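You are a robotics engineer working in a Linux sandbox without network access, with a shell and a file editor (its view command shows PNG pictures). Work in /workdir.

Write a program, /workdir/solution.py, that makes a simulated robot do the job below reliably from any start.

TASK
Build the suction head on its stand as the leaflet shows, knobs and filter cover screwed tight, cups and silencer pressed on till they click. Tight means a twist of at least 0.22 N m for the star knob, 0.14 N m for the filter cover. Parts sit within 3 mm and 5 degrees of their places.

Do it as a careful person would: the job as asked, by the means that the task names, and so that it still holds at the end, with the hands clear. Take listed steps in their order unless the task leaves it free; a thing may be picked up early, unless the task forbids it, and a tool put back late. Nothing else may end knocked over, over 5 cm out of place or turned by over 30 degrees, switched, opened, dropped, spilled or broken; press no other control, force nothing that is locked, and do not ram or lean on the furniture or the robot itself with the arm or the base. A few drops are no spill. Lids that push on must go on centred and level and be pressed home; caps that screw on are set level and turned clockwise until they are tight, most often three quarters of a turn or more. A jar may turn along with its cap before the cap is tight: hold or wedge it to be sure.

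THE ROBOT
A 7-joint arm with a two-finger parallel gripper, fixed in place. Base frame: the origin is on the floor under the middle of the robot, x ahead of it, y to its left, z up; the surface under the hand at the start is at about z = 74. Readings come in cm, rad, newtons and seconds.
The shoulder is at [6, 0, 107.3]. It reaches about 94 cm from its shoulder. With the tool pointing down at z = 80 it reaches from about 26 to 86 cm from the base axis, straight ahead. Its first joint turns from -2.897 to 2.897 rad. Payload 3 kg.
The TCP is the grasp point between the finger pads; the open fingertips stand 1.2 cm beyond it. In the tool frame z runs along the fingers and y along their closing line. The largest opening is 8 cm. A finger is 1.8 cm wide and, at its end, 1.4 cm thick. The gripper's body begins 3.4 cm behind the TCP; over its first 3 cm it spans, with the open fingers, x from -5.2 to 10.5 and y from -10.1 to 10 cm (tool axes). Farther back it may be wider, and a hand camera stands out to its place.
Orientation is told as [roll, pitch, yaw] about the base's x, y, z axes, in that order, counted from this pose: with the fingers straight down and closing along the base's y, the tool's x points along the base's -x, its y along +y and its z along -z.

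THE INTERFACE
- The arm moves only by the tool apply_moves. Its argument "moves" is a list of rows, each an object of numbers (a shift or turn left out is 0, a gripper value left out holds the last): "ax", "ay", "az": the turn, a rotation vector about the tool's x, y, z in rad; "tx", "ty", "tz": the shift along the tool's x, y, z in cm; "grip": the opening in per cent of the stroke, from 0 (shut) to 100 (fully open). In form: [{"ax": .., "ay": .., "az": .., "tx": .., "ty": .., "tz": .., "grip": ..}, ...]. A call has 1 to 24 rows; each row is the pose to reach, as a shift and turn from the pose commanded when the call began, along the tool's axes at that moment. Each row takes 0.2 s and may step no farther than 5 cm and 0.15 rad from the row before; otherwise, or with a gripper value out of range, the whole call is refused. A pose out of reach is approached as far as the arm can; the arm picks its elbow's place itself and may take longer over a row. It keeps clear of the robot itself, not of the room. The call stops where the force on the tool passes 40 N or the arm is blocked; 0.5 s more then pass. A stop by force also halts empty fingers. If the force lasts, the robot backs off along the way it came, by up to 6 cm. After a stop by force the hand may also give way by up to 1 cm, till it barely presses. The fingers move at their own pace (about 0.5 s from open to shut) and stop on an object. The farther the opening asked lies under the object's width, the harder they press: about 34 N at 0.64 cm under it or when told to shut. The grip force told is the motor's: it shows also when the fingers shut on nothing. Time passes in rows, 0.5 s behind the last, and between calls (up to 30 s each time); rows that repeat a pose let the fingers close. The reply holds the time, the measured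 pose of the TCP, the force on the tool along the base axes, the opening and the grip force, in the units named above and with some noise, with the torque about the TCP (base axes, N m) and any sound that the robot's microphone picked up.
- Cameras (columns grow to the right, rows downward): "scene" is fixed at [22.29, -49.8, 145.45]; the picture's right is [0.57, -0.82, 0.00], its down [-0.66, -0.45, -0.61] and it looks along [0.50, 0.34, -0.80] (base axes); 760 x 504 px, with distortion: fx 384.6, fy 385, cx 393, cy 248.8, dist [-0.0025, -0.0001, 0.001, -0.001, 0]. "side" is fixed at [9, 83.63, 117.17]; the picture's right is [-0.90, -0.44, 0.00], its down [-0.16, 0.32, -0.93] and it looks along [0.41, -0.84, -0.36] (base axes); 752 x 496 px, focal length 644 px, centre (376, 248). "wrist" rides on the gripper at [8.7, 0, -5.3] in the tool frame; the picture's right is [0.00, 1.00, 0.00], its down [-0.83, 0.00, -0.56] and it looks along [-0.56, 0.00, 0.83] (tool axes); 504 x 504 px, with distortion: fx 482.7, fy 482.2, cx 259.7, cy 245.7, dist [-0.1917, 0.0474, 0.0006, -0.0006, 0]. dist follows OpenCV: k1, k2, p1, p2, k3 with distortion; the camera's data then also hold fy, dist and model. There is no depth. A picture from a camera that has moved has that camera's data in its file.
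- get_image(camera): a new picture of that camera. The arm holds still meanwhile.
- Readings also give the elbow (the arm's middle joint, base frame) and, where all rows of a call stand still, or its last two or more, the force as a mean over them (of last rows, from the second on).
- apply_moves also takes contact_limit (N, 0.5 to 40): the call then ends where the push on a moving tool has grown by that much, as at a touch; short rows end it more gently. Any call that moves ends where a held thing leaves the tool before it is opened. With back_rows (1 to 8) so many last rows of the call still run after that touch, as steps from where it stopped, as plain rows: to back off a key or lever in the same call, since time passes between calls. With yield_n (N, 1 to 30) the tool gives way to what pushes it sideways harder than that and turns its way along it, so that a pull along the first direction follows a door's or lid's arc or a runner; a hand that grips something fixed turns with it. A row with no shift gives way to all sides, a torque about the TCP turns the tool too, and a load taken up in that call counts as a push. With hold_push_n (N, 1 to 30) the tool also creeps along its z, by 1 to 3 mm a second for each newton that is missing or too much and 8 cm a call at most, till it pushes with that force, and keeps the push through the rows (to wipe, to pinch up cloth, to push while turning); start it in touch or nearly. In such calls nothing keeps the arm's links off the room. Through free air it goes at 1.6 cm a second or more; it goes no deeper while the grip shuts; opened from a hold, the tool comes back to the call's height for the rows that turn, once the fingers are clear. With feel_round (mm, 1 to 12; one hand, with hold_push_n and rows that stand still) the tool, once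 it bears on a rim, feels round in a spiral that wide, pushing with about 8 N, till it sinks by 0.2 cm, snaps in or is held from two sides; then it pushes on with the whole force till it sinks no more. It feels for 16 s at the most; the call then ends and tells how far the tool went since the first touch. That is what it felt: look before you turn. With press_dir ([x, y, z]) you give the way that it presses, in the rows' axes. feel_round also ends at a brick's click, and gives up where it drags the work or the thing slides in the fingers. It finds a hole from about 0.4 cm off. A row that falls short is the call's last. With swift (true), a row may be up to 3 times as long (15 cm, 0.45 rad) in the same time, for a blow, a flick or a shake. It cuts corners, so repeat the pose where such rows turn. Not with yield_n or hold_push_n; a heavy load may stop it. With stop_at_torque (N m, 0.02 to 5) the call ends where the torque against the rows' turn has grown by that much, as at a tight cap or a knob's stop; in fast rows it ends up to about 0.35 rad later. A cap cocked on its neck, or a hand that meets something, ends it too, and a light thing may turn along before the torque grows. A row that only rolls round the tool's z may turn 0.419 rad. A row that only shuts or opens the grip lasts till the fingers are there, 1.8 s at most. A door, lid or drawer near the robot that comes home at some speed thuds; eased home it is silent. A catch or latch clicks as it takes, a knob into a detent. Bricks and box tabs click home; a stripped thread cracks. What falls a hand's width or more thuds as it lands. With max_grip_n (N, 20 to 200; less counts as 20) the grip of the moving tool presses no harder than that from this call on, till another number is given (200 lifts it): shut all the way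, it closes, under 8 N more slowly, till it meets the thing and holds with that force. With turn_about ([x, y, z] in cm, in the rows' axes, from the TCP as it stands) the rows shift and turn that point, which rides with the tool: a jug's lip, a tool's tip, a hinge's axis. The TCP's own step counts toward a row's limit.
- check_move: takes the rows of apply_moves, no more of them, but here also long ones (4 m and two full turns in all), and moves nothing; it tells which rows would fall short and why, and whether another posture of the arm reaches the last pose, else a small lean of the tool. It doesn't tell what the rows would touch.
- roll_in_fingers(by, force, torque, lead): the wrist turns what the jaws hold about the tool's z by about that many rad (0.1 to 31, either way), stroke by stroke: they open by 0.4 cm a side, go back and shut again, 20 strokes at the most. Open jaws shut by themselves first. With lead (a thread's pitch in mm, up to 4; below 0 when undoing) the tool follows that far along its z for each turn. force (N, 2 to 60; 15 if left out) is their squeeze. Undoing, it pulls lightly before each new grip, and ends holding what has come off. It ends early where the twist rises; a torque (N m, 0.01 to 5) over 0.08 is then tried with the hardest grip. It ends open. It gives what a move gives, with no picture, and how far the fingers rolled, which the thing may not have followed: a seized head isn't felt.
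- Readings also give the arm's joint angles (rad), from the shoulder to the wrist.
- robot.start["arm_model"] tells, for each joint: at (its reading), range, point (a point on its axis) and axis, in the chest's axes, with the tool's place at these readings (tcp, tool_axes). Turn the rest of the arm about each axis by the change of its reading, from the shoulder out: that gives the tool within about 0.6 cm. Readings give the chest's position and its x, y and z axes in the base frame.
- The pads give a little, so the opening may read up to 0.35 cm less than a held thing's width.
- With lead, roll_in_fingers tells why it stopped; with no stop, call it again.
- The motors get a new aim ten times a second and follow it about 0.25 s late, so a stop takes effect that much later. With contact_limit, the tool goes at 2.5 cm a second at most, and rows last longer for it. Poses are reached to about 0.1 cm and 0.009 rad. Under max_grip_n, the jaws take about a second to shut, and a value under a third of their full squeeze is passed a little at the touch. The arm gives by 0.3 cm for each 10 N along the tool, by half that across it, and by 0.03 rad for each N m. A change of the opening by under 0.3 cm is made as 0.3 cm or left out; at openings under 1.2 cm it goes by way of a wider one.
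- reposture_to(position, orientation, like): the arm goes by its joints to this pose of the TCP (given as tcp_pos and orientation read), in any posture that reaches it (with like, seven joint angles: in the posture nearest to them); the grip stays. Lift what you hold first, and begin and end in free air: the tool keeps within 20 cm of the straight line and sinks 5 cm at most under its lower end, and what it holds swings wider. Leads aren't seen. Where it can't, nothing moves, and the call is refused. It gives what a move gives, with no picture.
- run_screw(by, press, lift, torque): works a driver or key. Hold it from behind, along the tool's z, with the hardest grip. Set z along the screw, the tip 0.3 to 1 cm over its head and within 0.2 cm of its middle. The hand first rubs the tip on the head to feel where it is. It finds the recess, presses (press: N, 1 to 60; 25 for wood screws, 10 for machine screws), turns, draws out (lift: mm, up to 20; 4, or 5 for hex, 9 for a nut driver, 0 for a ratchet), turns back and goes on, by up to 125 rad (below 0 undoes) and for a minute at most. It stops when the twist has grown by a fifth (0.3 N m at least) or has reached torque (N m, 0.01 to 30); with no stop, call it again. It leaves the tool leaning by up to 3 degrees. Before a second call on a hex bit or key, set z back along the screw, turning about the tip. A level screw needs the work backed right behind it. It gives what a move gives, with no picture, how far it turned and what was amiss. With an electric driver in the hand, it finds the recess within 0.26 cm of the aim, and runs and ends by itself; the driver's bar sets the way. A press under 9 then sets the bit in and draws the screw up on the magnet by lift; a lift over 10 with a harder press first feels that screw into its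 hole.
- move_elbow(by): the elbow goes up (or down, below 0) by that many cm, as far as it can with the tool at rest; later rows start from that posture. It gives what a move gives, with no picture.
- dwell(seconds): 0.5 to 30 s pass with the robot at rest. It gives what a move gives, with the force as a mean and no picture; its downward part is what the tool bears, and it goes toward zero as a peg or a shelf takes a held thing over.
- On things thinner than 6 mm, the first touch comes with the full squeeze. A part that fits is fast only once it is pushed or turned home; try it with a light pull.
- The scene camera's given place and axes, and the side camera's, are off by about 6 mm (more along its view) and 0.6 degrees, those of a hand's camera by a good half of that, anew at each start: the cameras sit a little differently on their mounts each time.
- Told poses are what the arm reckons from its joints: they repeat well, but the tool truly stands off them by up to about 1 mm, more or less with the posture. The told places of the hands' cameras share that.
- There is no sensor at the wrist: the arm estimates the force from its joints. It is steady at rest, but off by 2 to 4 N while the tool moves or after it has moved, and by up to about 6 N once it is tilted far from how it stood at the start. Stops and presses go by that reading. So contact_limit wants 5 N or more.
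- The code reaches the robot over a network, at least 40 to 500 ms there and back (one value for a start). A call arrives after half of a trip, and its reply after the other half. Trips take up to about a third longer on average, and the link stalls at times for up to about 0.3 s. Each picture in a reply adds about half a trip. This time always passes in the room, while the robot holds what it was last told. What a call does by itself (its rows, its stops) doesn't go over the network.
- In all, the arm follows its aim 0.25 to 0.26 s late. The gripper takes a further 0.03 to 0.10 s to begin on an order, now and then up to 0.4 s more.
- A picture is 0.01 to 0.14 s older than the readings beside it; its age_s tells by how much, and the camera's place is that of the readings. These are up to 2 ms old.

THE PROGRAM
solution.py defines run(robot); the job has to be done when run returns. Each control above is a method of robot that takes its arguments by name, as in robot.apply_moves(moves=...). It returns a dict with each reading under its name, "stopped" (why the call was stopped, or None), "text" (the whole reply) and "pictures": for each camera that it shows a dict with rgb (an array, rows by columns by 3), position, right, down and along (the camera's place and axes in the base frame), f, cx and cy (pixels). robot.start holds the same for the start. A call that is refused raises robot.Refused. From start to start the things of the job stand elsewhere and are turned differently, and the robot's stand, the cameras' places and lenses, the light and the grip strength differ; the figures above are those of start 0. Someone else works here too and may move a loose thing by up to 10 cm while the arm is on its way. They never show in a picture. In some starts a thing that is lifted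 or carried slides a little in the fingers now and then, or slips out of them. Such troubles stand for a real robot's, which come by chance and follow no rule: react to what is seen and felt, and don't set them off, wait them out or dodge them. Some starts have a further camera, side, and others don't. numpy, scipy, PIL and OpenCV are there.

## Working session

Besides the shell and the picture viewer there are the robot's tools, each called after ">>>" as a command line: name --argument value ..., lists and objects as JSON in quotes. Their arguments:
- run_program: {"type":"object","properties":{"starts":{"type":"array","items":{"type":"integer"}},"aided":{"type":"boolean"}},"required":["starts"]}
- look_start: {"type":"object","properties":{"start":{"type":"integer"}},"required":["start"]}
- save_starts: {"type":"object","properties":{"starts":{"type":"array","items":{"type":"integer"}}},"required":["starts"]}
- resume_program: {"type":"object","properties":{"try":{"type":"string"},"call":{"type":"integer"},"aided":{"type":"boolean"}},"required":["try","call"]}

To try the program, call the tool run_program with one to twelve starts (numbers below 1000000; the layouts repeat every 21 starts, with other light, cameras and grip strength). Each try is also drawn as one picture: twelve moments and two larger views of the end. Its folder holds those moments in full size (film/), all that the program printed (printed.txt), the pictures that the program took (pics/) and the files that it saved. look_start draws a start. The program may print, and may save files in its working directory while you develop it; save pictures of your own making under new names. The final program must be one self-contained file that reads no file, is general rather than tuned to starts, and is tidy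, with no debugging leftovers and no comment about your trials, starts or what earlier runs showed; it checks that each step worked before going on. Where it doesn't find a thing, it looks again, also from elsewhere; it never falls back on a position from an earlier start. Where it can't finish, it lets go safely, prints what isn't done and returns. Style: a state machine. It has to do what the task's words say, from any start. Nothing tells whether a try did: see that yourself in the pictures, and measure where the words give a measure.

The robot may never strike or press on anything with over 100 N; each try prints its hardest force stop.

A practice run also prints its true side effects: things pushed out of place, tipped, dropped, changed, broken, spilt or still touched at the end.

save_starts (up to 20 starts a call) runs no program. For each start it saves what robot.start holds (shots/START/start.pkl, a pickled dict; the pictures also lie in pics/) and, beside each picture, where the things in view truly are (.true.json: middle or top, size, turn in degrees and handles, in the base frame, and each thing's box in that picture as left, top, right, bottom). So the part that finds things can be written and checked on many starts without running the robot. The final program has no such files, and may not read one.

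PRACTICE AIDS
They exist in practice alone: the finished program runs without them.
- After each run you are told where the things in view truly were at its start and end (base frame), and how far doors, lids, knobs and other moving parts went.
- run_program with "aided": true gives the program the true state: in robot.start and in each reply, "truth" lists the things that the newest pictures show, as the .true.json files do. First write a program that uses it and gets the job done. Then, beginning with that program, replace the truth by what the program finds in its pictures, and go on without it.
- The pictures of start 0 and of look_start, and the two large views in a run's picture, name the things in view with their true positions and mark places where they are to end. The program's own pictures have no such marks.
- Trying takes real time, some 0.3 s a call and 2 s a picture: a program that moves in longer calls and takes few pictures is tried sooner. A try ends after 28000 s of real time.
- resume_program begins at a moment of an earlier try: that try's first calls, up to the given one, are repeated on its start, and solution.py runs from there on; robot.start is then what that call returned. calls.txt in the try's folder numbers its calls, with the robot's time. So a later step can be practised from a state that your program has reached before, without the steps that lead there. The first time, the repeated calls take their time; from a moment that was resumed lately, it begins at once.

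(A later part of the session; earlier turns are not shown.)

>>> run_program --starts '[0]' --aided true

```text
start 0: the program ran to its end; ended at 26 s after 27 calls; force stops 0; side effects: none; picture: runs/003_start0/film.png
truly, at the start (base frame, cm): cross arm middle [53.2, -24.3, 77.1], turned -172.0 degrees; plunger spring middle [68.1, 3.4, 75.3], turned -61.0 degrees; brass collar middle [62.1, -4.6, 74.5], turned 174.0 degrees; plunger spring middle [63.3, -8.4, 75.3], turned -64.0 degrees; brass collar middle [50.3, 27.1, 75.5], turned -159.0 degrees; cross arm middle [38.5, -19.8, 77.1], turned -26.0 degrees; plunger spring middle [64.0, 0.7, 75.3], turned -39.0 degrees; brass collar middle [31.9, 10.5, 74.5], turned -159.0 degrees; plunger spring middle [33.3, 31.3, 75.3], turned -165.0 degrees; brass collar middle [69.8, -3.6, 74.5], turned 110.0 degrees; filter element middle [45.0, -45.4, 76.5], turned 89.0 degrees; vacuum ejector middle [58.9, -22.8, 76.1], turned -158.0 degrees; star knob middle [63.5, -51.2, 75.2], turned 18.0 degrees; bellows cup middle [56.8, 28.5, 76.3], turned -151.0 degrees; bellows cup middle [69.6, 26.1, 75.3], turned 77.0 degrees; star knob middle [42.7, -54.7, 75.2], turned 109.0 degrees
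truly, at the end (base frame, cm): cross arm middle [53.2, -24.3, 77.1], turned -172.0 degrees; plunger spring middle [68.1, 3.4, 75.3], turned -61.0 degrees; brass collar middle [62.1, -4.6, 74.5], turned 174.0 degrees; plunger spring middle [63.3, -8.4, 75.3], turned -64.0 degrees; brass collar middle [50.3, 27.1, 75.5], turned -159.0 degrees; cross arm middle [38.5, -19.8, 77.1], turned -26.0 degrees; plunger spring middle [64.0, 0.7, 75.3], turned -39.0 degrees; brass collar middle [31.9, 10.5, 74.5], turned -159.0 degrees; plunger spring middle [33.3, 31.3, 75.3], turned -165.0 degrees; brass collar middle [69.8, -3.6, 74.5], turned 110.0 degrees; filter element middle [45.0, -45.4, 76.5], turned 89.0 degrees; vacuum ejector middle [58.9, -22.8, 76.1], turned -158.0 degrees; star knob middle [63.5, -51.2, 75.2], turned 18.0 degrees; bellows cup middle [56.8, 28.5, 76.3], turned -151.0 degrees; bellows cup middle [69.6, 26.1, 75.3], turned 77.0 degrees; star knob middle [42.7, -54.7, 75.2], turned 109.0 degrees
/workdir/runs/003_start0 ['.link', 'solution.py', 'printed.txt', 'pics'] True ['Refused', '__class__', '__delattr__', '__dict__', '__dir__', '__doc__', '__eq__', '__firstlineno__', '__format__', '__ge__', '__getattr__', '__getattribute__', '__getstate__', '__gt__', '__hash__', '__init__', '__init_subclass__', '__le__', '__lt__', '__module__', '__ne__', '__new__', '__reduce__', '__reduce_ex__', '__repr__', '__setattr__', '__sizeof__', '__static_attributes__', '__str__', '__subclasshook__', '__weakref__', '_answer', '_n', 'start']
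[ 45.   0. 108.] [44.9, -0.06, 107.99] [0.004, 0.0, 0.0] None []
clock: 1.4
tcp_pos: [44.9, -0.06, 107.99]
orientation: [0.004, 0.0, 0.0]
ft_force: [0.9, 0.8, 2.4]
moment: [-0.15, 0.22, 0.09]
width: 7.99
finger_force: 0.0
joint angles: [0.175, -0.503, -0.164, 2.543, -0.084, 1.098, 0.07]
elbow: [-1.73, -2.7, 138.9]
joints allow a turn about the tool's z of: [2.967, -4.538]
chest position: [-0.03, -0.02, 107.29]
chest axes: [[1.0, 0.0, 0.0001], [0.0, 1.0, 0.0001], [-0.0001, -0.0001, 1.0]]
[ 52.82240751   0.         104.83625405] [52.77, 0.01, 104.83] [-0.002, -0.501, 0.002] None []
taken dict_keys(['stopped', 'text', 'taken', 'truth', 'pictures'])
[ 71.83105728  12.         102.55778   ] [71.82, 12.0, 102.61] [-0.003, -0.5, 0.0] None []
[69.5342074  12.         93.10829345] [69.53, 11.92, 93.16] [0.0, -0.356, 0.002] None []
[ 7.18310573e+01 -7.10542736e-15  1.02557780e+02] [71.77, -0.01, 102.57] [0.002, -0.501, -0.003] None []
[6.95342074e+01 6.31088724e-30 9.31082935e+01] [69.52, -0.01, 93.11] [-0.002, -0.358, -0.004] None []
[ 71.83105728 -12.         102.55778   ] [71.78, -12.0, 102.59] [-0.001, -0.498, 0.005] None []
[ 69.5342074  -12.          93.10829345] [69.53, -12.05, 93.13] [-0.004, -0.354, 0.004] None []
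[4.50000000e+01 7.10542736e-15 1.08000000e+02] [45.01, 0.02, 108.0] [-0.002, -0.004, 0.0] None []
[45.14  0.   94.28] [45.09, 0.02, 94.35] [-0.002, 0.0, -0.002] None []
[ 53.10127573   0.         101.07770873] [53.08, 0.01, 101.14] [0.0, 0.498, 0.0] None []
[ 40.14 -22.    91.28] [40.04, -21.98, 91.32] [0.002, -0.003, 0.004] None []
[ 41.02 -45.    92.94] [40.95, -45.02, 92.92] [0.004, -0.002, 0.002] None []
[ 45.   0. 108.] [44.92, 0.03, 108.05] [-0.002, -0.004, 0.002] None []
[43.02 25.   92.94] [43.02, 25.02, 92.93] [-0.003, -0.002, 0.002] None []
```

```bash
cd /workdir; ls runs/003_start0 runs/003_start0/pics; cat runs/003_start0/calls.txt | head -8; python3 -c "
import cv2,glob,numpy as np
fs=sorted(glob.glob('runs/003_start0/pics/*wrist.png'))
print(fs)
ims=[cv2.imread(f) for f in fs]
cv2.imwrite('tmp/a.png',cv2.resize(ims[-12],None,fx=2,fy=2,interpolation=cv2.INTER_CUBIC))
g=ims[-11:-5]
cv2.imwrite('tmp/b.png',np.vstack([np.hstack(g[0::2]),np.hstack(g[1::2])]))
g=ims[-5:]+[ims[0]*0]
cv2.imwrite('tmp/c.png',np.vstack([np.hstack(g[:3]),np.hstack(g[3:])]))
"
```

```text
runs/003_start0:
calls.txt
film
film.png
pics
printed.txt
solution.py

runs/003_start0/pics:
000_scene.json
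000_scene.png
000_side.json
000_side.png
000_wrist.json
000_wrist.png
003_wrist.json
003_wrist.png
005_wrist.json
005_wrist.png
008_wrist.json
008_wrist.png
010_wrist.json
010_wrist.png
012_wrist.json
012_wrist.png
014_wrist.json
014_wrist.png
017_wrist.json
017_wrist.png
020_wrist.json
020_wrist.png
023_wrist.json
023_wrist.png
025_wrist.json
025_wrist.png
027_wrist.json
027_wrist.png
031_wrist.json
031_wrist.png
1 1.4 s apply_moves
2 2.8 s apply_moves
3 2.9 s get_image
4 4.7 s apply_moves
5 4.8 s get_image
6 6.0 s apply_moves
7 6.0 s get_image
8 7.4 s apply_moves
['runs/003_start0/pics/000_wrist.png', 'runs/003_start0/pics/003_wrist.png', 'runs/003_start0/pics/005_wrist.png', 'runs/003_start0/pics/008_wrist.png', 'runs/003_start0/pics/010_wrist.png', 'runs/003_start0/pics/012_wrist.png', 'runs/003_start0/pics/014_wrist.png', 'runs/003_start0/pics/017_wrist.png', 'runs/003_start0/pics/020_wrist.png', 'runs/003_start0/pics/023_wrist.png', 'runs/003_start0/pics/025_wrist.png', 'runs/003_start0/pics/027_wrist.png', 'runs/003_start0/pics/031_wrist.png']
```

View /workdir/tmp/a.png

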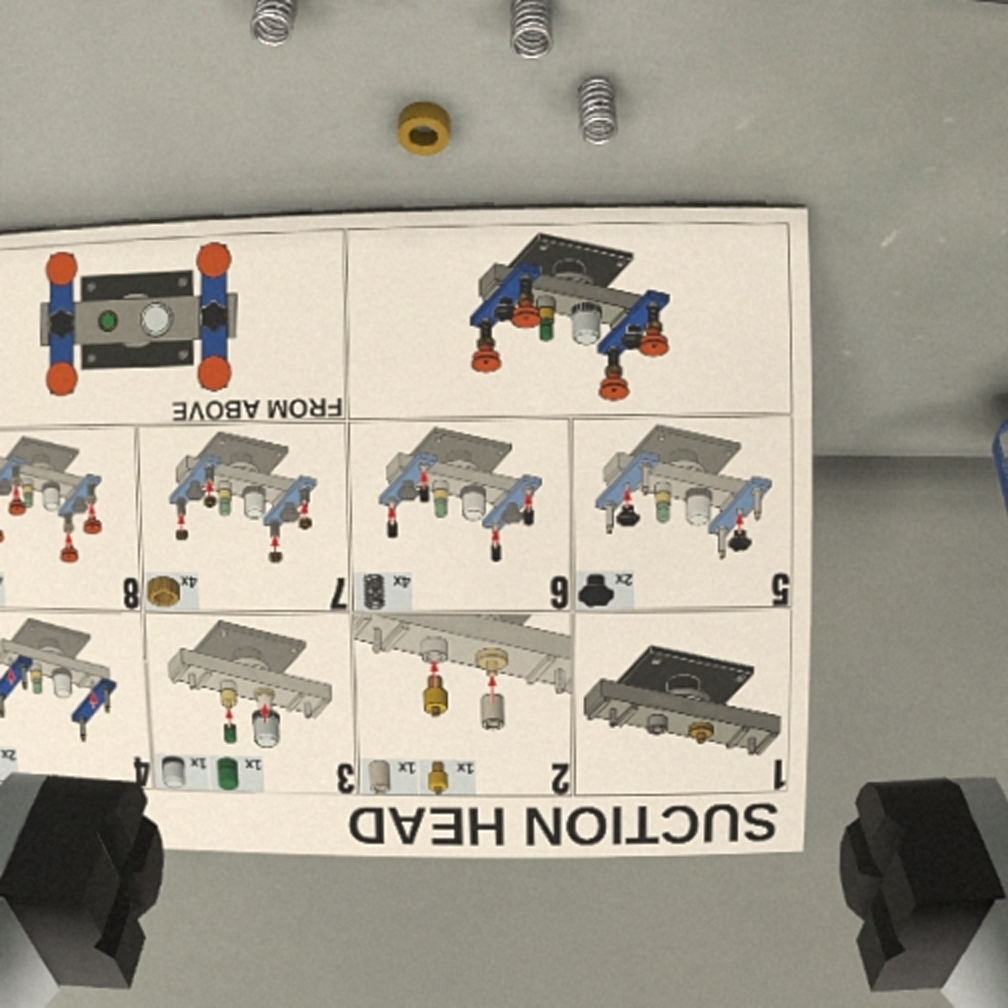

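View /workdir/tmp/b.png

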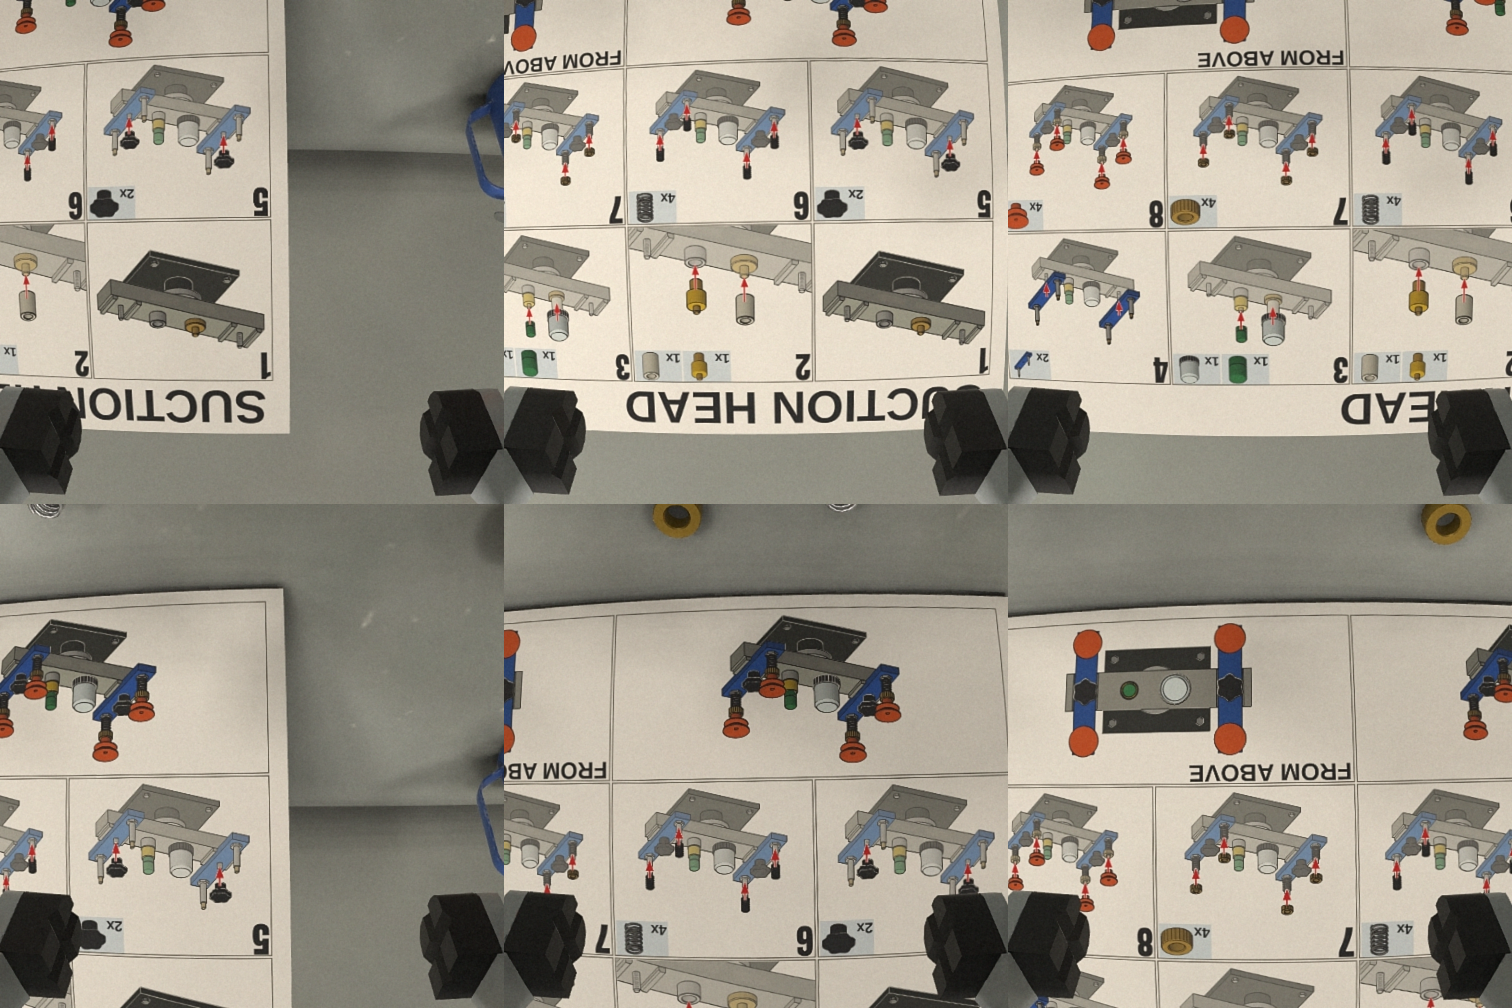

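View /workdir/tmp/c.png

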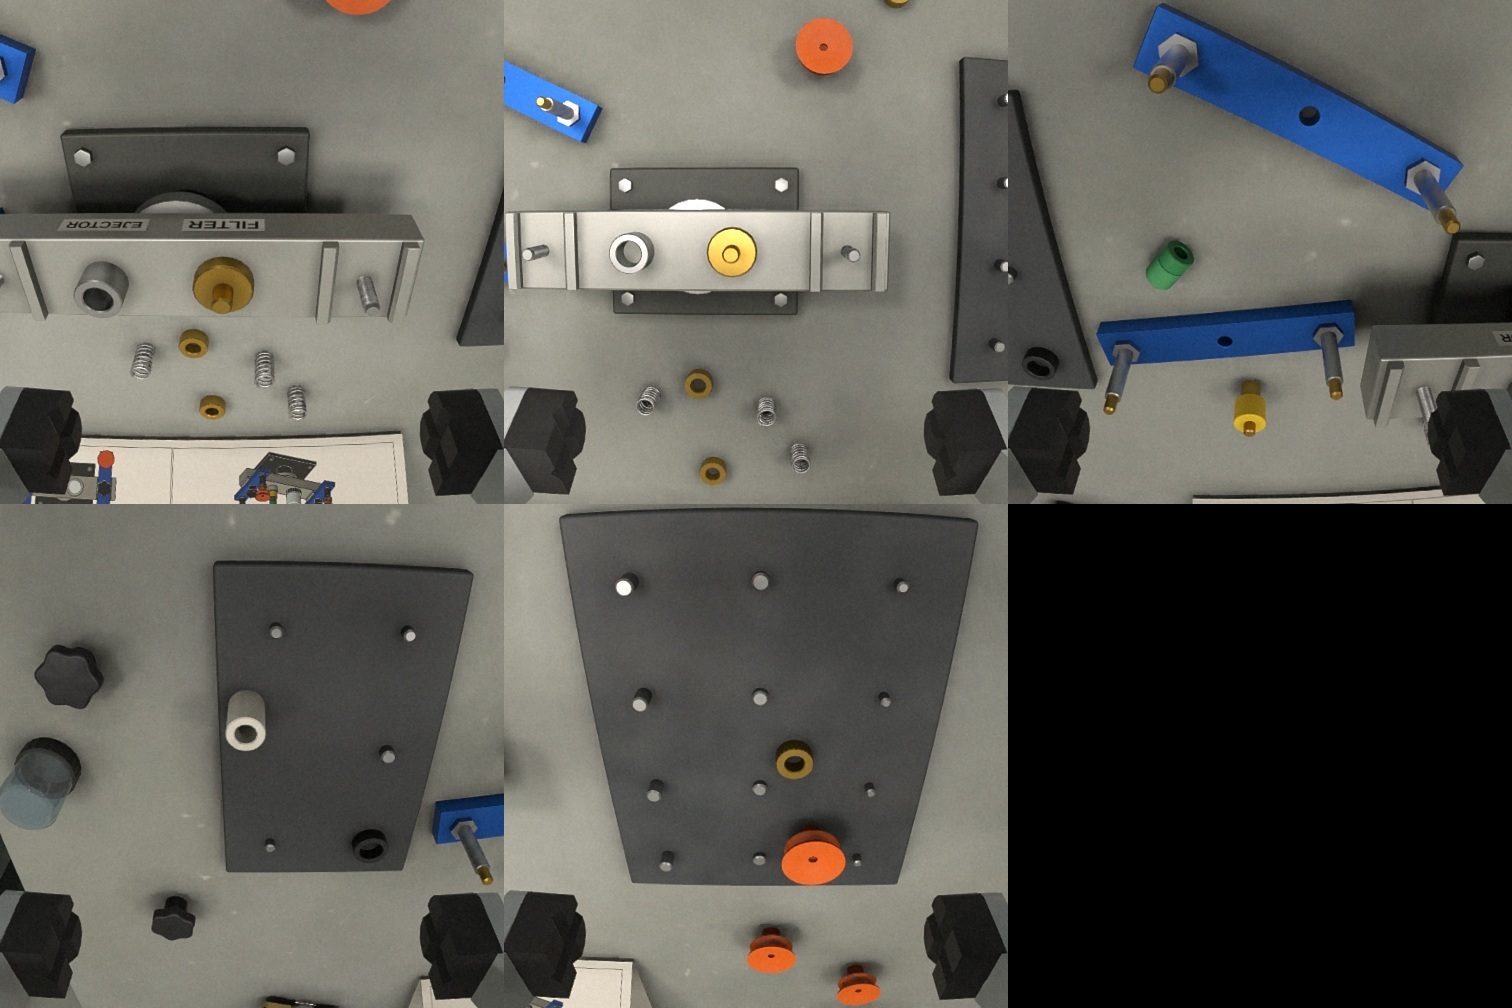

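```bash
cd /workdir; cat > tmp/util.py <<'EOF'
import json,pickle,cv2,numpy as np
def load(path):
    d=json.load(open(path.replace('.png','.json')))
    d={k:(np.array(v,float) if isinstance(v,list) else v) for k,v in d.items()}
    d['rgb']=cv2.imread(path)[:,:,::-1].copy()
    return d
def proj(c,P):
    P=np.asarray(P,float)-c['position']
    z=P@c['along']; x=P@c['right']/z; y=P@c['down']/z
    k1,k2,p1,p2,k3=c.get('dist',np.zeros(5))
    r2=x*x+y*y; g=1+k1*r2+k2*r2*r2
    xd=x*g+2*p1*x*y+p2*(r2+2*x*x); yd=y*g+p1*(r2+2*y*y)+2*p2*x*y
    return np.stack([c['cx']+c['f']*xd,c['cy']+c.get('fy',c['f'])*yd],-1)
def ray(c,uv):
    K=np.array([[c['f'],0,c['cx']],[0,c.get('fy',c['f']),c['cy']],[0,0,1]])
    n=cv2.undistortPointsIter(np.array(uv,float).reshape(-1,1,2),K,np.array(c.get('dist',np.zeros(5))),None,None,(3,30,1e-9)).reshape(-1,2)
    d=n[:,:1]*c['right']+n[:,1:]*c['down']+c['along']
    return d/np.linalg.norm(d,axis=1,keepdims=True)
def hit(c,uv,z):
    d=ray(c,uv); return c['position']+d*((z-c['position'][2])/d[:,2])[:,None]
EOF
python3 -c "
import sys; sys.path.insert(0,'tmp')
from util import *
ims=[]
for i in range(21):
    s=pickle.load(open(f'shots/{i}/start.pkl','rb'))
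    c=s['pictures']['scene']
    d=json.load(open(f'shots/{i}/pics/000_scene.true.json'))
    P=np.array([t['centre'] for t in d['things']])
    r=np.hypot(P[:,0],P[:,1]); a=np.degrees(np.arctan2(P[:,1],P[:,0]))
    print(i,'r %.0f..%.0f a %.0f..%.0f'%(r.min(),r.max(),a.min(),a.max()))
    X,Y=np.meshgrid(np.arange(100,-10,-.25),np.arange(100,-60,-.25),indexing='ij')
    uv=proj(c,np.stack([X,Y,X*0+74.5],-1)).astype(np.float32)
    im=cv2.remap(c['rgb'][:,:,::-1].copy(),uv[...,0],uv[...,1],cv2.INTER_CUBIC)
    cv2.putText(im,str(i),(10,30),0,1,(0,255,255),2); cv2.circle(im,(400,400),5,(0,0,255),-1); cv2.circle(im,(400,376),320,(0,0,255),1)
    ims.append(im)
for k in (8,14):
    g=(ims+[ims[0]]*3)[k:k+6]
    cv2.imwrite(f'tmp/sc{k}.png',np.vstack([np.hstack(g[:3]),np.hstack(g[3:])]))
"
```

```text
0 r 34..82 a -52..43
1 r 44..90 a 2..82
2 r 43..92 a 2..83
3 r 46..78 a 7..89
4 r 45..80 a 18..77
5 r 48..84 a 10..85
6 r 51..88 a 8..71
7 r 39..90 a -19..45
8 r 48..91 a 17..80
9 r 32..93 a 28..100
10 r 52..93 a -19..45
11 r 43..88 a -12..68
12 r 46..84 a -28..51
13 r 33..81 a -51..55
14 r 33..81 a -8..66
15 r 44..89 a 2..82
16 r 45..92 a -7..85
17 r 33..91 a -27..61
18 r 43..91 a -12..67
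19 r 47..88 a 3..82
20 r 41..76 a -57..43
```

View /workdir/tmp/sc8.png

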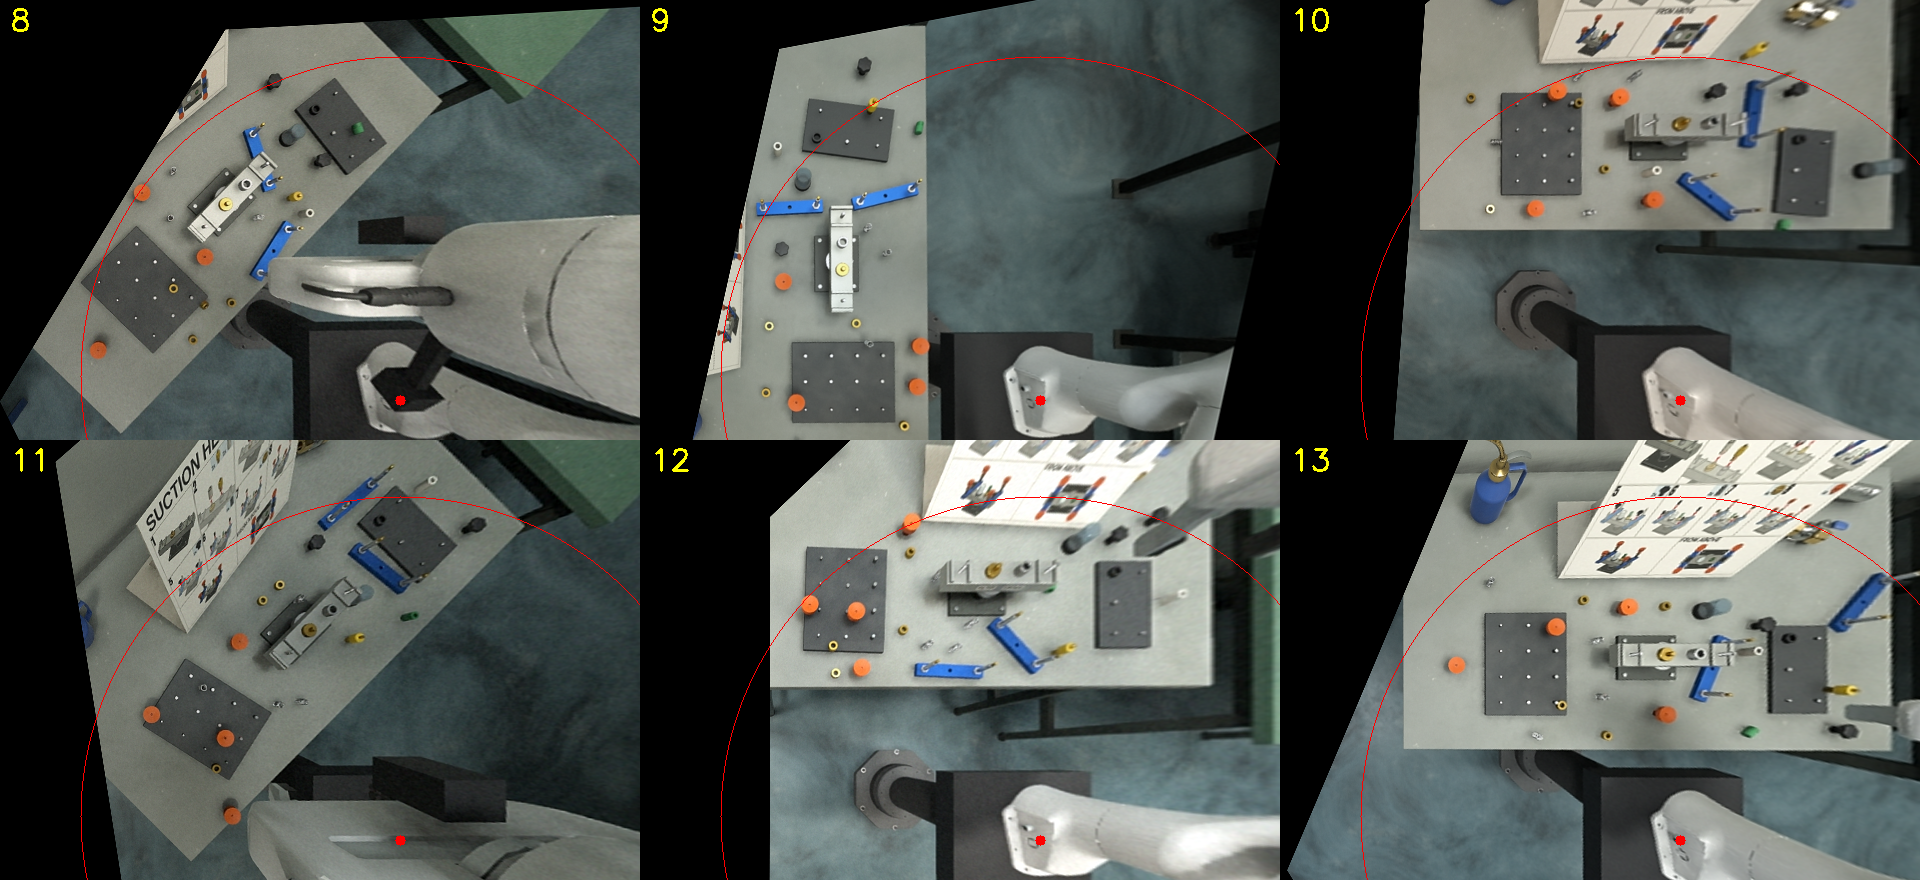

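View /workdir/tmp/sc14.png

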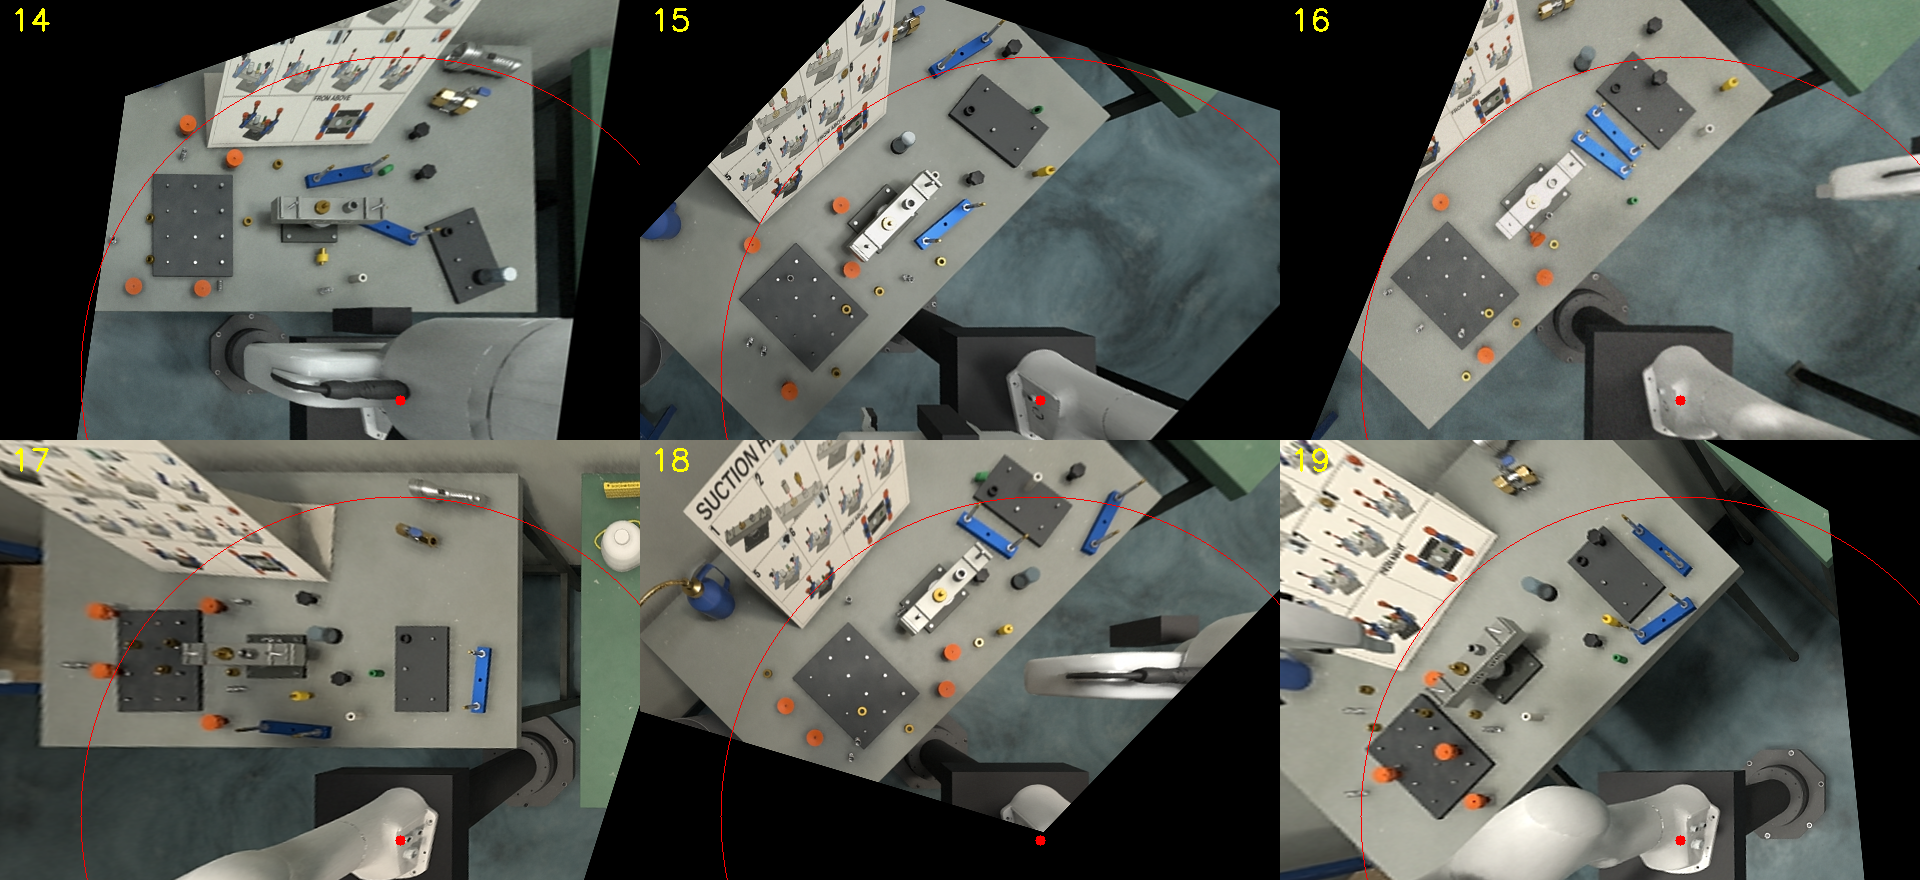

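```bash
cd /workdir; python3 -c "
import json,pickle,cv2,numpy as np
for i in range(21):
    d=json.load(open(f'shots/{i}/pics/000_scene.true.json'))['things']
    P=np.array([t['centre'] for t in d])
    r=np.hypot(P[:,0]-6,P[:,1]); o=np.argsort(-r)
    same=''
    if i<19:
        e=json.load(open(f'shots/{i+21}/pics/000_scene.true.json'))['things']
        same=np.abs(P-np.array([t['centre'] for t in e])).max()
        s=pickle.load(open(f'shots/{i+21}/start.pkl','rb')); same=(same,s['tcp_pos'],s['pictures']['scene']['position'].round(),list(s['pictures']))
    print(i,[(d[k]['name'][-6:],round(r[k],1).item()) for k in o[:3]],round(r.min()),same)
"
```

```text
0 [('r knob', 77.0), ('ws cup', 68.7), ('r knob', 65.9)] 28 (np.float64(0.10000000000000142), [44.27, -21.19, 103.67], array([  5., -50., 129.]), ['scene', 'wrist', 'side'])
1 [('collar', 87.2), ('spring', 77.3), ('collar', 76.1)] 40 (np.float64(0.0), [32.42, 36.09, 111.78], array([ 40., -50., 146.]), ['scene', 'wrist', 'side'])
2 [('r knob', 86.4), ('collar', 85.1), ('r knob', 75.8)] 39 (np.float64(0.0), [35.19, 33.41, 108.89], array([  5.,  65., 129.]), ['scene', 'wrist', 'side'])
3 [('jector', 72.9), ('ws cup', 71.6), ('spring', 71.5)] 42 (np.float64(0.0), [40.35, 18.1, 105.83], array([ 40.,  65., 129.]), ['scene', 'wrist', 'side'])
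4 [('spring', 78.1), ('collar', 75.1), ('lement', 73.8)] 40 (np.float64(0.0), [41.26, -1.97, 105.88], array([ 22.,  65., 129.]), ['scene', 'wrist', 'side'])
5 [('ws cup', 83.0), ('spring', 78.3), ('jector', 73.4)] 43 (np.float64(0.0), [49.02, 7.46, 108.33], array([ 22.,  65., 145.]), ['scene', 'wrist', 'side'])
6 [('collar', 85.2), ('spring', 79.4), ('collar', 77.3)] 47 (np.float64(0.0), [14.17, 46.9, 111.15], array([ 40.,  50., 145.]), ['scene', 'wrist', 'side'])
7 [('collar', 85.2), ('spring', 81.5), ('ws cup', 77.6)] 33 (np.float64(0.10000000000000142), [38.88, 12.01, 111.18], array([ 22.,  65., 130.]), ['scene', 'wrist', 'side'])
8 [('spring', 88.4), ('r knob', 79.6), ('spring', 76.1)] 44 (np.float64(0.0), [53.5, 4.84, 105.72], array([  5.,  50., 129.]), ['scene', 'wrist', 'side'])
9 [('r knob', 88.1), ('lement', 86.2), ('jector', 78.1)] 32 (np.float64(0.10000000000000142), [39.3, 11.77, 110.66], array([  5.,  65., 145.]), ['scene', 'wrist', 'side'])
10 [('collar', 87.9), ('jector', 81.9), ('spring', 79.9)] 46 (np.float64(0.10000000000000142), [41.17, -20.42, 109.17], array([ 40.,  65., 130.]), ['scene', 'wrist', 'side'])
11 [('lement', 82.4), ('ss arm', 79.5), ('r knob', 74.0)] 38 (np.float64(0.0), [20.55, 36.45, 109.17], array([ 22.,  50., 129.]), ['scene', 'wrist', 'side'])
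12 [('ws cup', 78.1), ('r knob', 77.8), ('ws cup', 76.8)] 40 (np.float64(0.0), [35.48, 28.3, 108.34], array([  5.,  65., 130.]), ['scene', 'wrist', 'side'])
13 [('spring', 76.7), ('ws cup', 69.2), ('ss arm', 66.6)] 27 (np.float64(0.0), [46.25, -14.69, 110.25], array([ 40.,  50., 145.]), ['scene', 'wrist', 'side'])
14 [('spring', 78.4), ('spring', 77.0), ('collar', 73.0)] 27 (np.float64(0.0), [48.08, -11.27, 108.11], array([  5.,  50., 129.]), ['scene', 'wrist', 'side'])
15 [('ss arm', 83.6), ('r knob', 82.3), ('ws cup', 80.0)] 39 (np.float64(0.0), [10.28, 43.51, 107.09], array([  5.,  65., 129.]), ['scene', 'wrist', 'side'])
16 [('r knob', 85.7), ('spring', 75.7), ('r knob', 72.6)] 43 (np.float64(0.0), [46.77, -6.28, 111.7], array([ 40., -65., 146.]), ['scene', 'wrist', 'side'])
17 [('spring', 88.1), ('collar', 77.5), ('collar', 70.3)] 27 (np.float64(0.0), [21.48, 38.98, 103.72], array([ 40.,  50., 129.]), ['scene', 'wrist', 'side'])
18 [('r knob', 85.4), ('lement', 81.9), ('collar', 76.9)] 39 (np.float64(0.0), [48.49, 1.5, 101.74], array([ 22.,  50., 145.]), ['scene', 'wrist', 'side'])
19 [('collar', 85.8), ('spring', 85.5), ('spring', 81.5)] 44 
20 [('ss arm', 71.1), ('r knob', 68.7), ('spring', 66.4)] 35 
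```

```bash
cd /workdir; cat > tmp/dev.py <<'EOF'
import numpy as np, os, time, json
from scipy.spatial.transform import Rotation as Rot
R0=np.diag([-1.,1,-1])
def rpy2R(o): return Rot.from_euler('xyz',o).as_matrix()@R0
class A:
    def __init__(s,robot):
        s.r=robot; s.last=robot.start; s.sync(); s.f=open('log.txt','a')
    def log(s,*a): print(*a,file=s.f,flush=True)
    def sync(s):
        s.p=np.array(s.last['tcp_pos'],float); s.R=rpy2R(s.last['orientation'])
    def show(s,tag=''):
        l=s.last
        print(tag,l['clock'],l['tcp_pos'],l['orientation'],'F',l['ft_force'],'M',l['moment'],'w',l['width'],l['finger_force'],l['stopped'],[x for x in l['text'].split('\n') if x.split(':')[0] not in ('clock','tcp_pos','orientation','ft_force','moment','width','finger_force','joint angles','elbow','chest position','chest axes',"joints allow a turn about the tool's z of")])
    def go(s,p,R=None,grip=None,step=4,hold=0,**kw):
        p=np.array(p,float)
        if R is None: R=s.R
        tot=Rot.from_matrix(s.R.T@R).as_rotvec()
        while True:
            d=s.R.T@(p-s.p); rv=Rot.from_matrix(s.R.T@R).as_rotvec()
            n=int(max(np.ceil(np.linalg.norm(d)/step),np.ceil(np.linalg.norm(rv)/0.14),1))
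            m=min(n,24-hold)
            rows=[]
            for i in list(range(1,m+1))+[m]*hold:
                a=rv*i/n;t=d*i/n
                row=dict(ax=a[0],ay=a[1],az=a[2],tx=t[0],ty=t[1],tz=t[2])
                if grip is not None: row['grip']=grip
                rows.append({k:float(v) for k,v in row.items()})
            s.last=s.r.apply_moves(moves=rows,**kw)
            s.p=s.p+s.R@d*m/n; s.R=s.R@Rot.from_rotvec(rv*m/n).as_matrix()
            if s.last['stopped']: s.sync(); break
            if m==n: break
        s.log(s.p.round(2),s.last['tcp_pos'],s.last['orientation'],s.last['stopped'],s.last['ft_force'])
        return s.last
    def grip(s,g,**kw):
        s.last=s.r.apply_moves(moves=[dict(grip=g)],**kw); return s.last
    def pic(s): return s.r.get_image(camera='wrist')['pictures']['wrist']
    def look(s,target,dist,yaw,pitch,roll=0):
        R=rpy2R([roll,pitch,yaw])
        cam=np.array(target)-dist*R@np.array([-0.56,0,0.83])
        s.go(cam-R@np.array([8.7,0,-5.3]),R)
        return s.pic()
EOF
cat > solution.py <<'EOF'
import sys; sys.path.insert(0,'/workdir/tmp')
from dev import *
def run(robot):
    a=A(robot)
    a.go([45,0,105],R0)
    for yaw in (-1.6,-0.8,0,0.8,1.6,2.4,3.1):
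        a.look([53,0,78],30,yaw,0.5 if yaw<2 else 0.2)
        a.look([53,0,78],26,yaw,0.0)
    a.look([53,0,80],26,1.6,0.0)
    a.look([53,0,80],26,0,0.0)
    for y in (9,3,-3,-9):
        a.look([53,y,80],16,0,-0.3)
        a.look([53,y,80],16,0,0.5)
    a.go([45,0,100],R0)
    for g in (60,30,0,100):
        a.grip(g); a.pic()
    for P in ([38.5,-19.8,77],[48.5,-25,75],[58.9,-22.8,78],[45,-45.4,77],[42.7,-54.7,76],[49.5,-56,78]):
        a.look(np.array(P)+[0,0,1],17,0,0.4)
        a.look(np.array(P)+[0,0,1],17,0,-0.25)
    a.go([45,-30,100],R0)
    a.go([45,20,100],R0)
    for P in ([50.3,27.1,76],[56.8,28.5,77],[33.3,31.3,76]):
        a.look(np.array(P),15,0,0.4)
        a.look(np.array(P),15,0,-0.25)
    a.go([45,20,100],R0)
    for d in ([0.05,0,0],[0.05,0,0],[-0.05,0,0],[-0.05,0,0],[0,.03,0],[0,.03,0],[0,-.03,0],[0,-.03,0],[0,0,.03],[0,0,0],[0,0,0]):
        a.go(a.p+d)
EOF
```

```text
(no output)
```

>>> run_program --starts '[0]'

```text
start 0: the program ran to its end; ended at 100 s after 108 calls; force stops 0; side effects: none; picture: runs/004_start0/film.png
truly, at the start (base frame, cm): cross arm middle [53.2, -24.3, 77.1], turned -172.0 degrees; plunger spring middle [68.1, 3.4, 75.3], turned -61.0 degrees; brass collar middle [62.1, -4.6, 74.5], turned 174.0 degrees; plunger spring middle [63.3, -8.4, 75.3], turned -64.0 degrees; brass collar middle [50.3, 27.1, 75.5], turned -159.0 degrees; cross arm middle [38.5, -19.8, 77.1], turned -26.0 degrees; plunger spring middle [64.0, 0.7, 75.3], turned -39.0 degrees; brass collar middle [31.9, 10.5, 74.5], turned -159.0 degrees; plunger spring middle [33.3, 31.3, 75.3], turned -165.0 degrees; brass collar middle [69.8, -3.6, 74.5], turned 110.0 degrees; filter element middle [45.0, -45.4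, 76.5], turned 89.0 degrees; vacuum ejector middle [58.9, -22.8, 76.1], turned -158.0 degrees; star knob middle [63.5, -51.2, 75.2], turned 18.0 degrees; bellows cup middle [56.8, 28.5, 76.3], turned -151.0 degrees; bellows cup middle [69.6, 26.1, 75.3], turned 77.0 degrees; star knob middle [42.7, -54.7, 75.2], turned 109.0 degrees
truly, at the end (base frame, cm): cross arm middle [53.2, -24.3, 77.1], turned -172.0 degrees; plunger spring middle [68.1, 3.4, 75.3], turned -61.0 degrees; brass collar middle [62.1, -4.6, 74.5], turned 174.0 degrees; plunger spring middle [63.3, -8.4, 75.3], turned -64.0 degrees; brass collar middle [50.3, 27.1, 75.5], turned -159.0 degrees; cross arm middle [38.5, -19.8, 77.1], turned -26.0 degrees; plunger spring middle [64.0, 0.7, 75.3], turned -39.0 degrees; brass collar middle [31.9, 10.5, 74.5], turned -159.0 degrees; plunger spring middle [33.3, 31.3, 75.3], turned -165.0 degrees; brass collar middle [69.8, -3.6, 74.5], turned 110.0 degrees; filter element middle [45.0, -45.4, 76.5], turned 89.0 degrees; vacuum ejector middle [58.9, -22.8, 76.1], turned -158.0 degrees; star knob middle [63.5, -51.2, 75.2], turned 18.0 degrees; bellows cup middle [56.8, 28.5, 76.3], turned -151.0 degrees; bellows cup middle [69.6, 26.1, 75.3], turned 77.0 degrees; star knob middle [42.7, -54.7, 75.2], turned 109.0 degrees
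```

```bash
cd /workdir; d=$(ls -d runs/* | tail -1); tail -13 $d/log.txt; cat > tmp/sheet.py <<'EOF'
import cv2,glob,sys,numpy as np
def sheet(ims,cols,out='tmp/a.png'):
    ims=list(ims)
    while len(ims)%cols: ims.append(ims[0]*0)
    cv2.imwrite(out,np.vstack([np.hstack(ims[i:i+cols]) for i in range(0,len(ims),cols)]))
if __name__=='__main__':
    d=sys.argv[1]; a,b=int(sys.argv[2]),int(sys.argv[3]); cols=int(sys.argv[4]); out=sys.argv[5]
    sc=float(sys.argv[6]) if len(sys.argv)>6 else 1
    fs=sorted(glob.glob(d+'/pics/*wrist.png'),key=lambda f:int(f.split('/')[-1].split('_')[0])); print(len(fs))
    ims=[]
    for i,f in list(enumerate(fs))[a:b]:
        im=cv2.imread(f); im=cv2.resize(im,None,fx=sc,fy=sc,interpolation=cv2.INTER_AREA if sc<1 else cv2.INTER_CUBIC); cv2.putText(im,str(i),(5,20),0,.7,(0,255,255),2); ims.append(im)
    sheet(ims,cols,out)
EOF
python3 tmp/sheet.py $d 17 29 4 tmp/a.png; python3 tmp/sheet.py $d 29 41 4 tmp/b.png;
```

```text
[31.82 31.3  83.  ] [31.79, 31.34, 83.01] [0.0, -0.253, 0.0] None [0.9, -0.3, 4.3]
[ 45.  20. 100.] [44.96, 19.97, 100.03] [0.0, 0.002, -0.002] None [-1.9, -1.2, 1.2]
[ 45.05  20.   100.  ] [45.03, 20.02, 99.97] [-0.002, 0.0, -0.004] None [-1.3, -1.7, 2.0]
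[ 45.1  20.  100. ] [45.02, 20.01, 99.97] [-0.002, 0.0, -0.004] None [-1.4, -1.9, 2.2]
[ 45.05  20.   100.  ] [45.02, 20.01, 99.97] [-0.002, 0.0, -0.004] None [-1.4, -1.8, 2.1]
[ 45.  20. 100.] [45.02, 20.01, 99.97] [-0.002, 0.0, -0.004] None [-1.3, -1.8, 2.2]
[ 45.    20.03 100.  ] [45.02, 20.01, 99.97] [-0.002, 0.0, -0.004] None [-1.3, -1.7, 2.2]
[ 45.    20.06 100.  ] [44.97, 20.12, 99.96] [-0.002, 0.0, -0.004] None [-0.7, -2.1, 2.3]
[ 45.    20.03 100.  ] [44.97, 20.12, 99.97] [-0.002, 0.0, -0.004] None [-0.7, -2.0, 2.3]
[ 45.  20. 100.] [45.01, 20.01, 99.97] [-0.002, 0.0, -0.004] None [-0.6, -1.6, 2.3]
[ 45.    20.   100.03] [44.96, 19.98, 99.99] [-0.002, 0.002, -0.004] None [-0.1, -1.6, 2.4]
[ 45.    20.   100.03] [44.96, 19.99, 100.01] [-0.002, 0.0, -0.004] None [-0.2, -1.6, 2.4]
[ 45.    20.   100.03] [44.96, 19.99, 100.01] [-0.002, 0.0, -0.004] None [-0.1, -1.5, 2.5]
47
47
```

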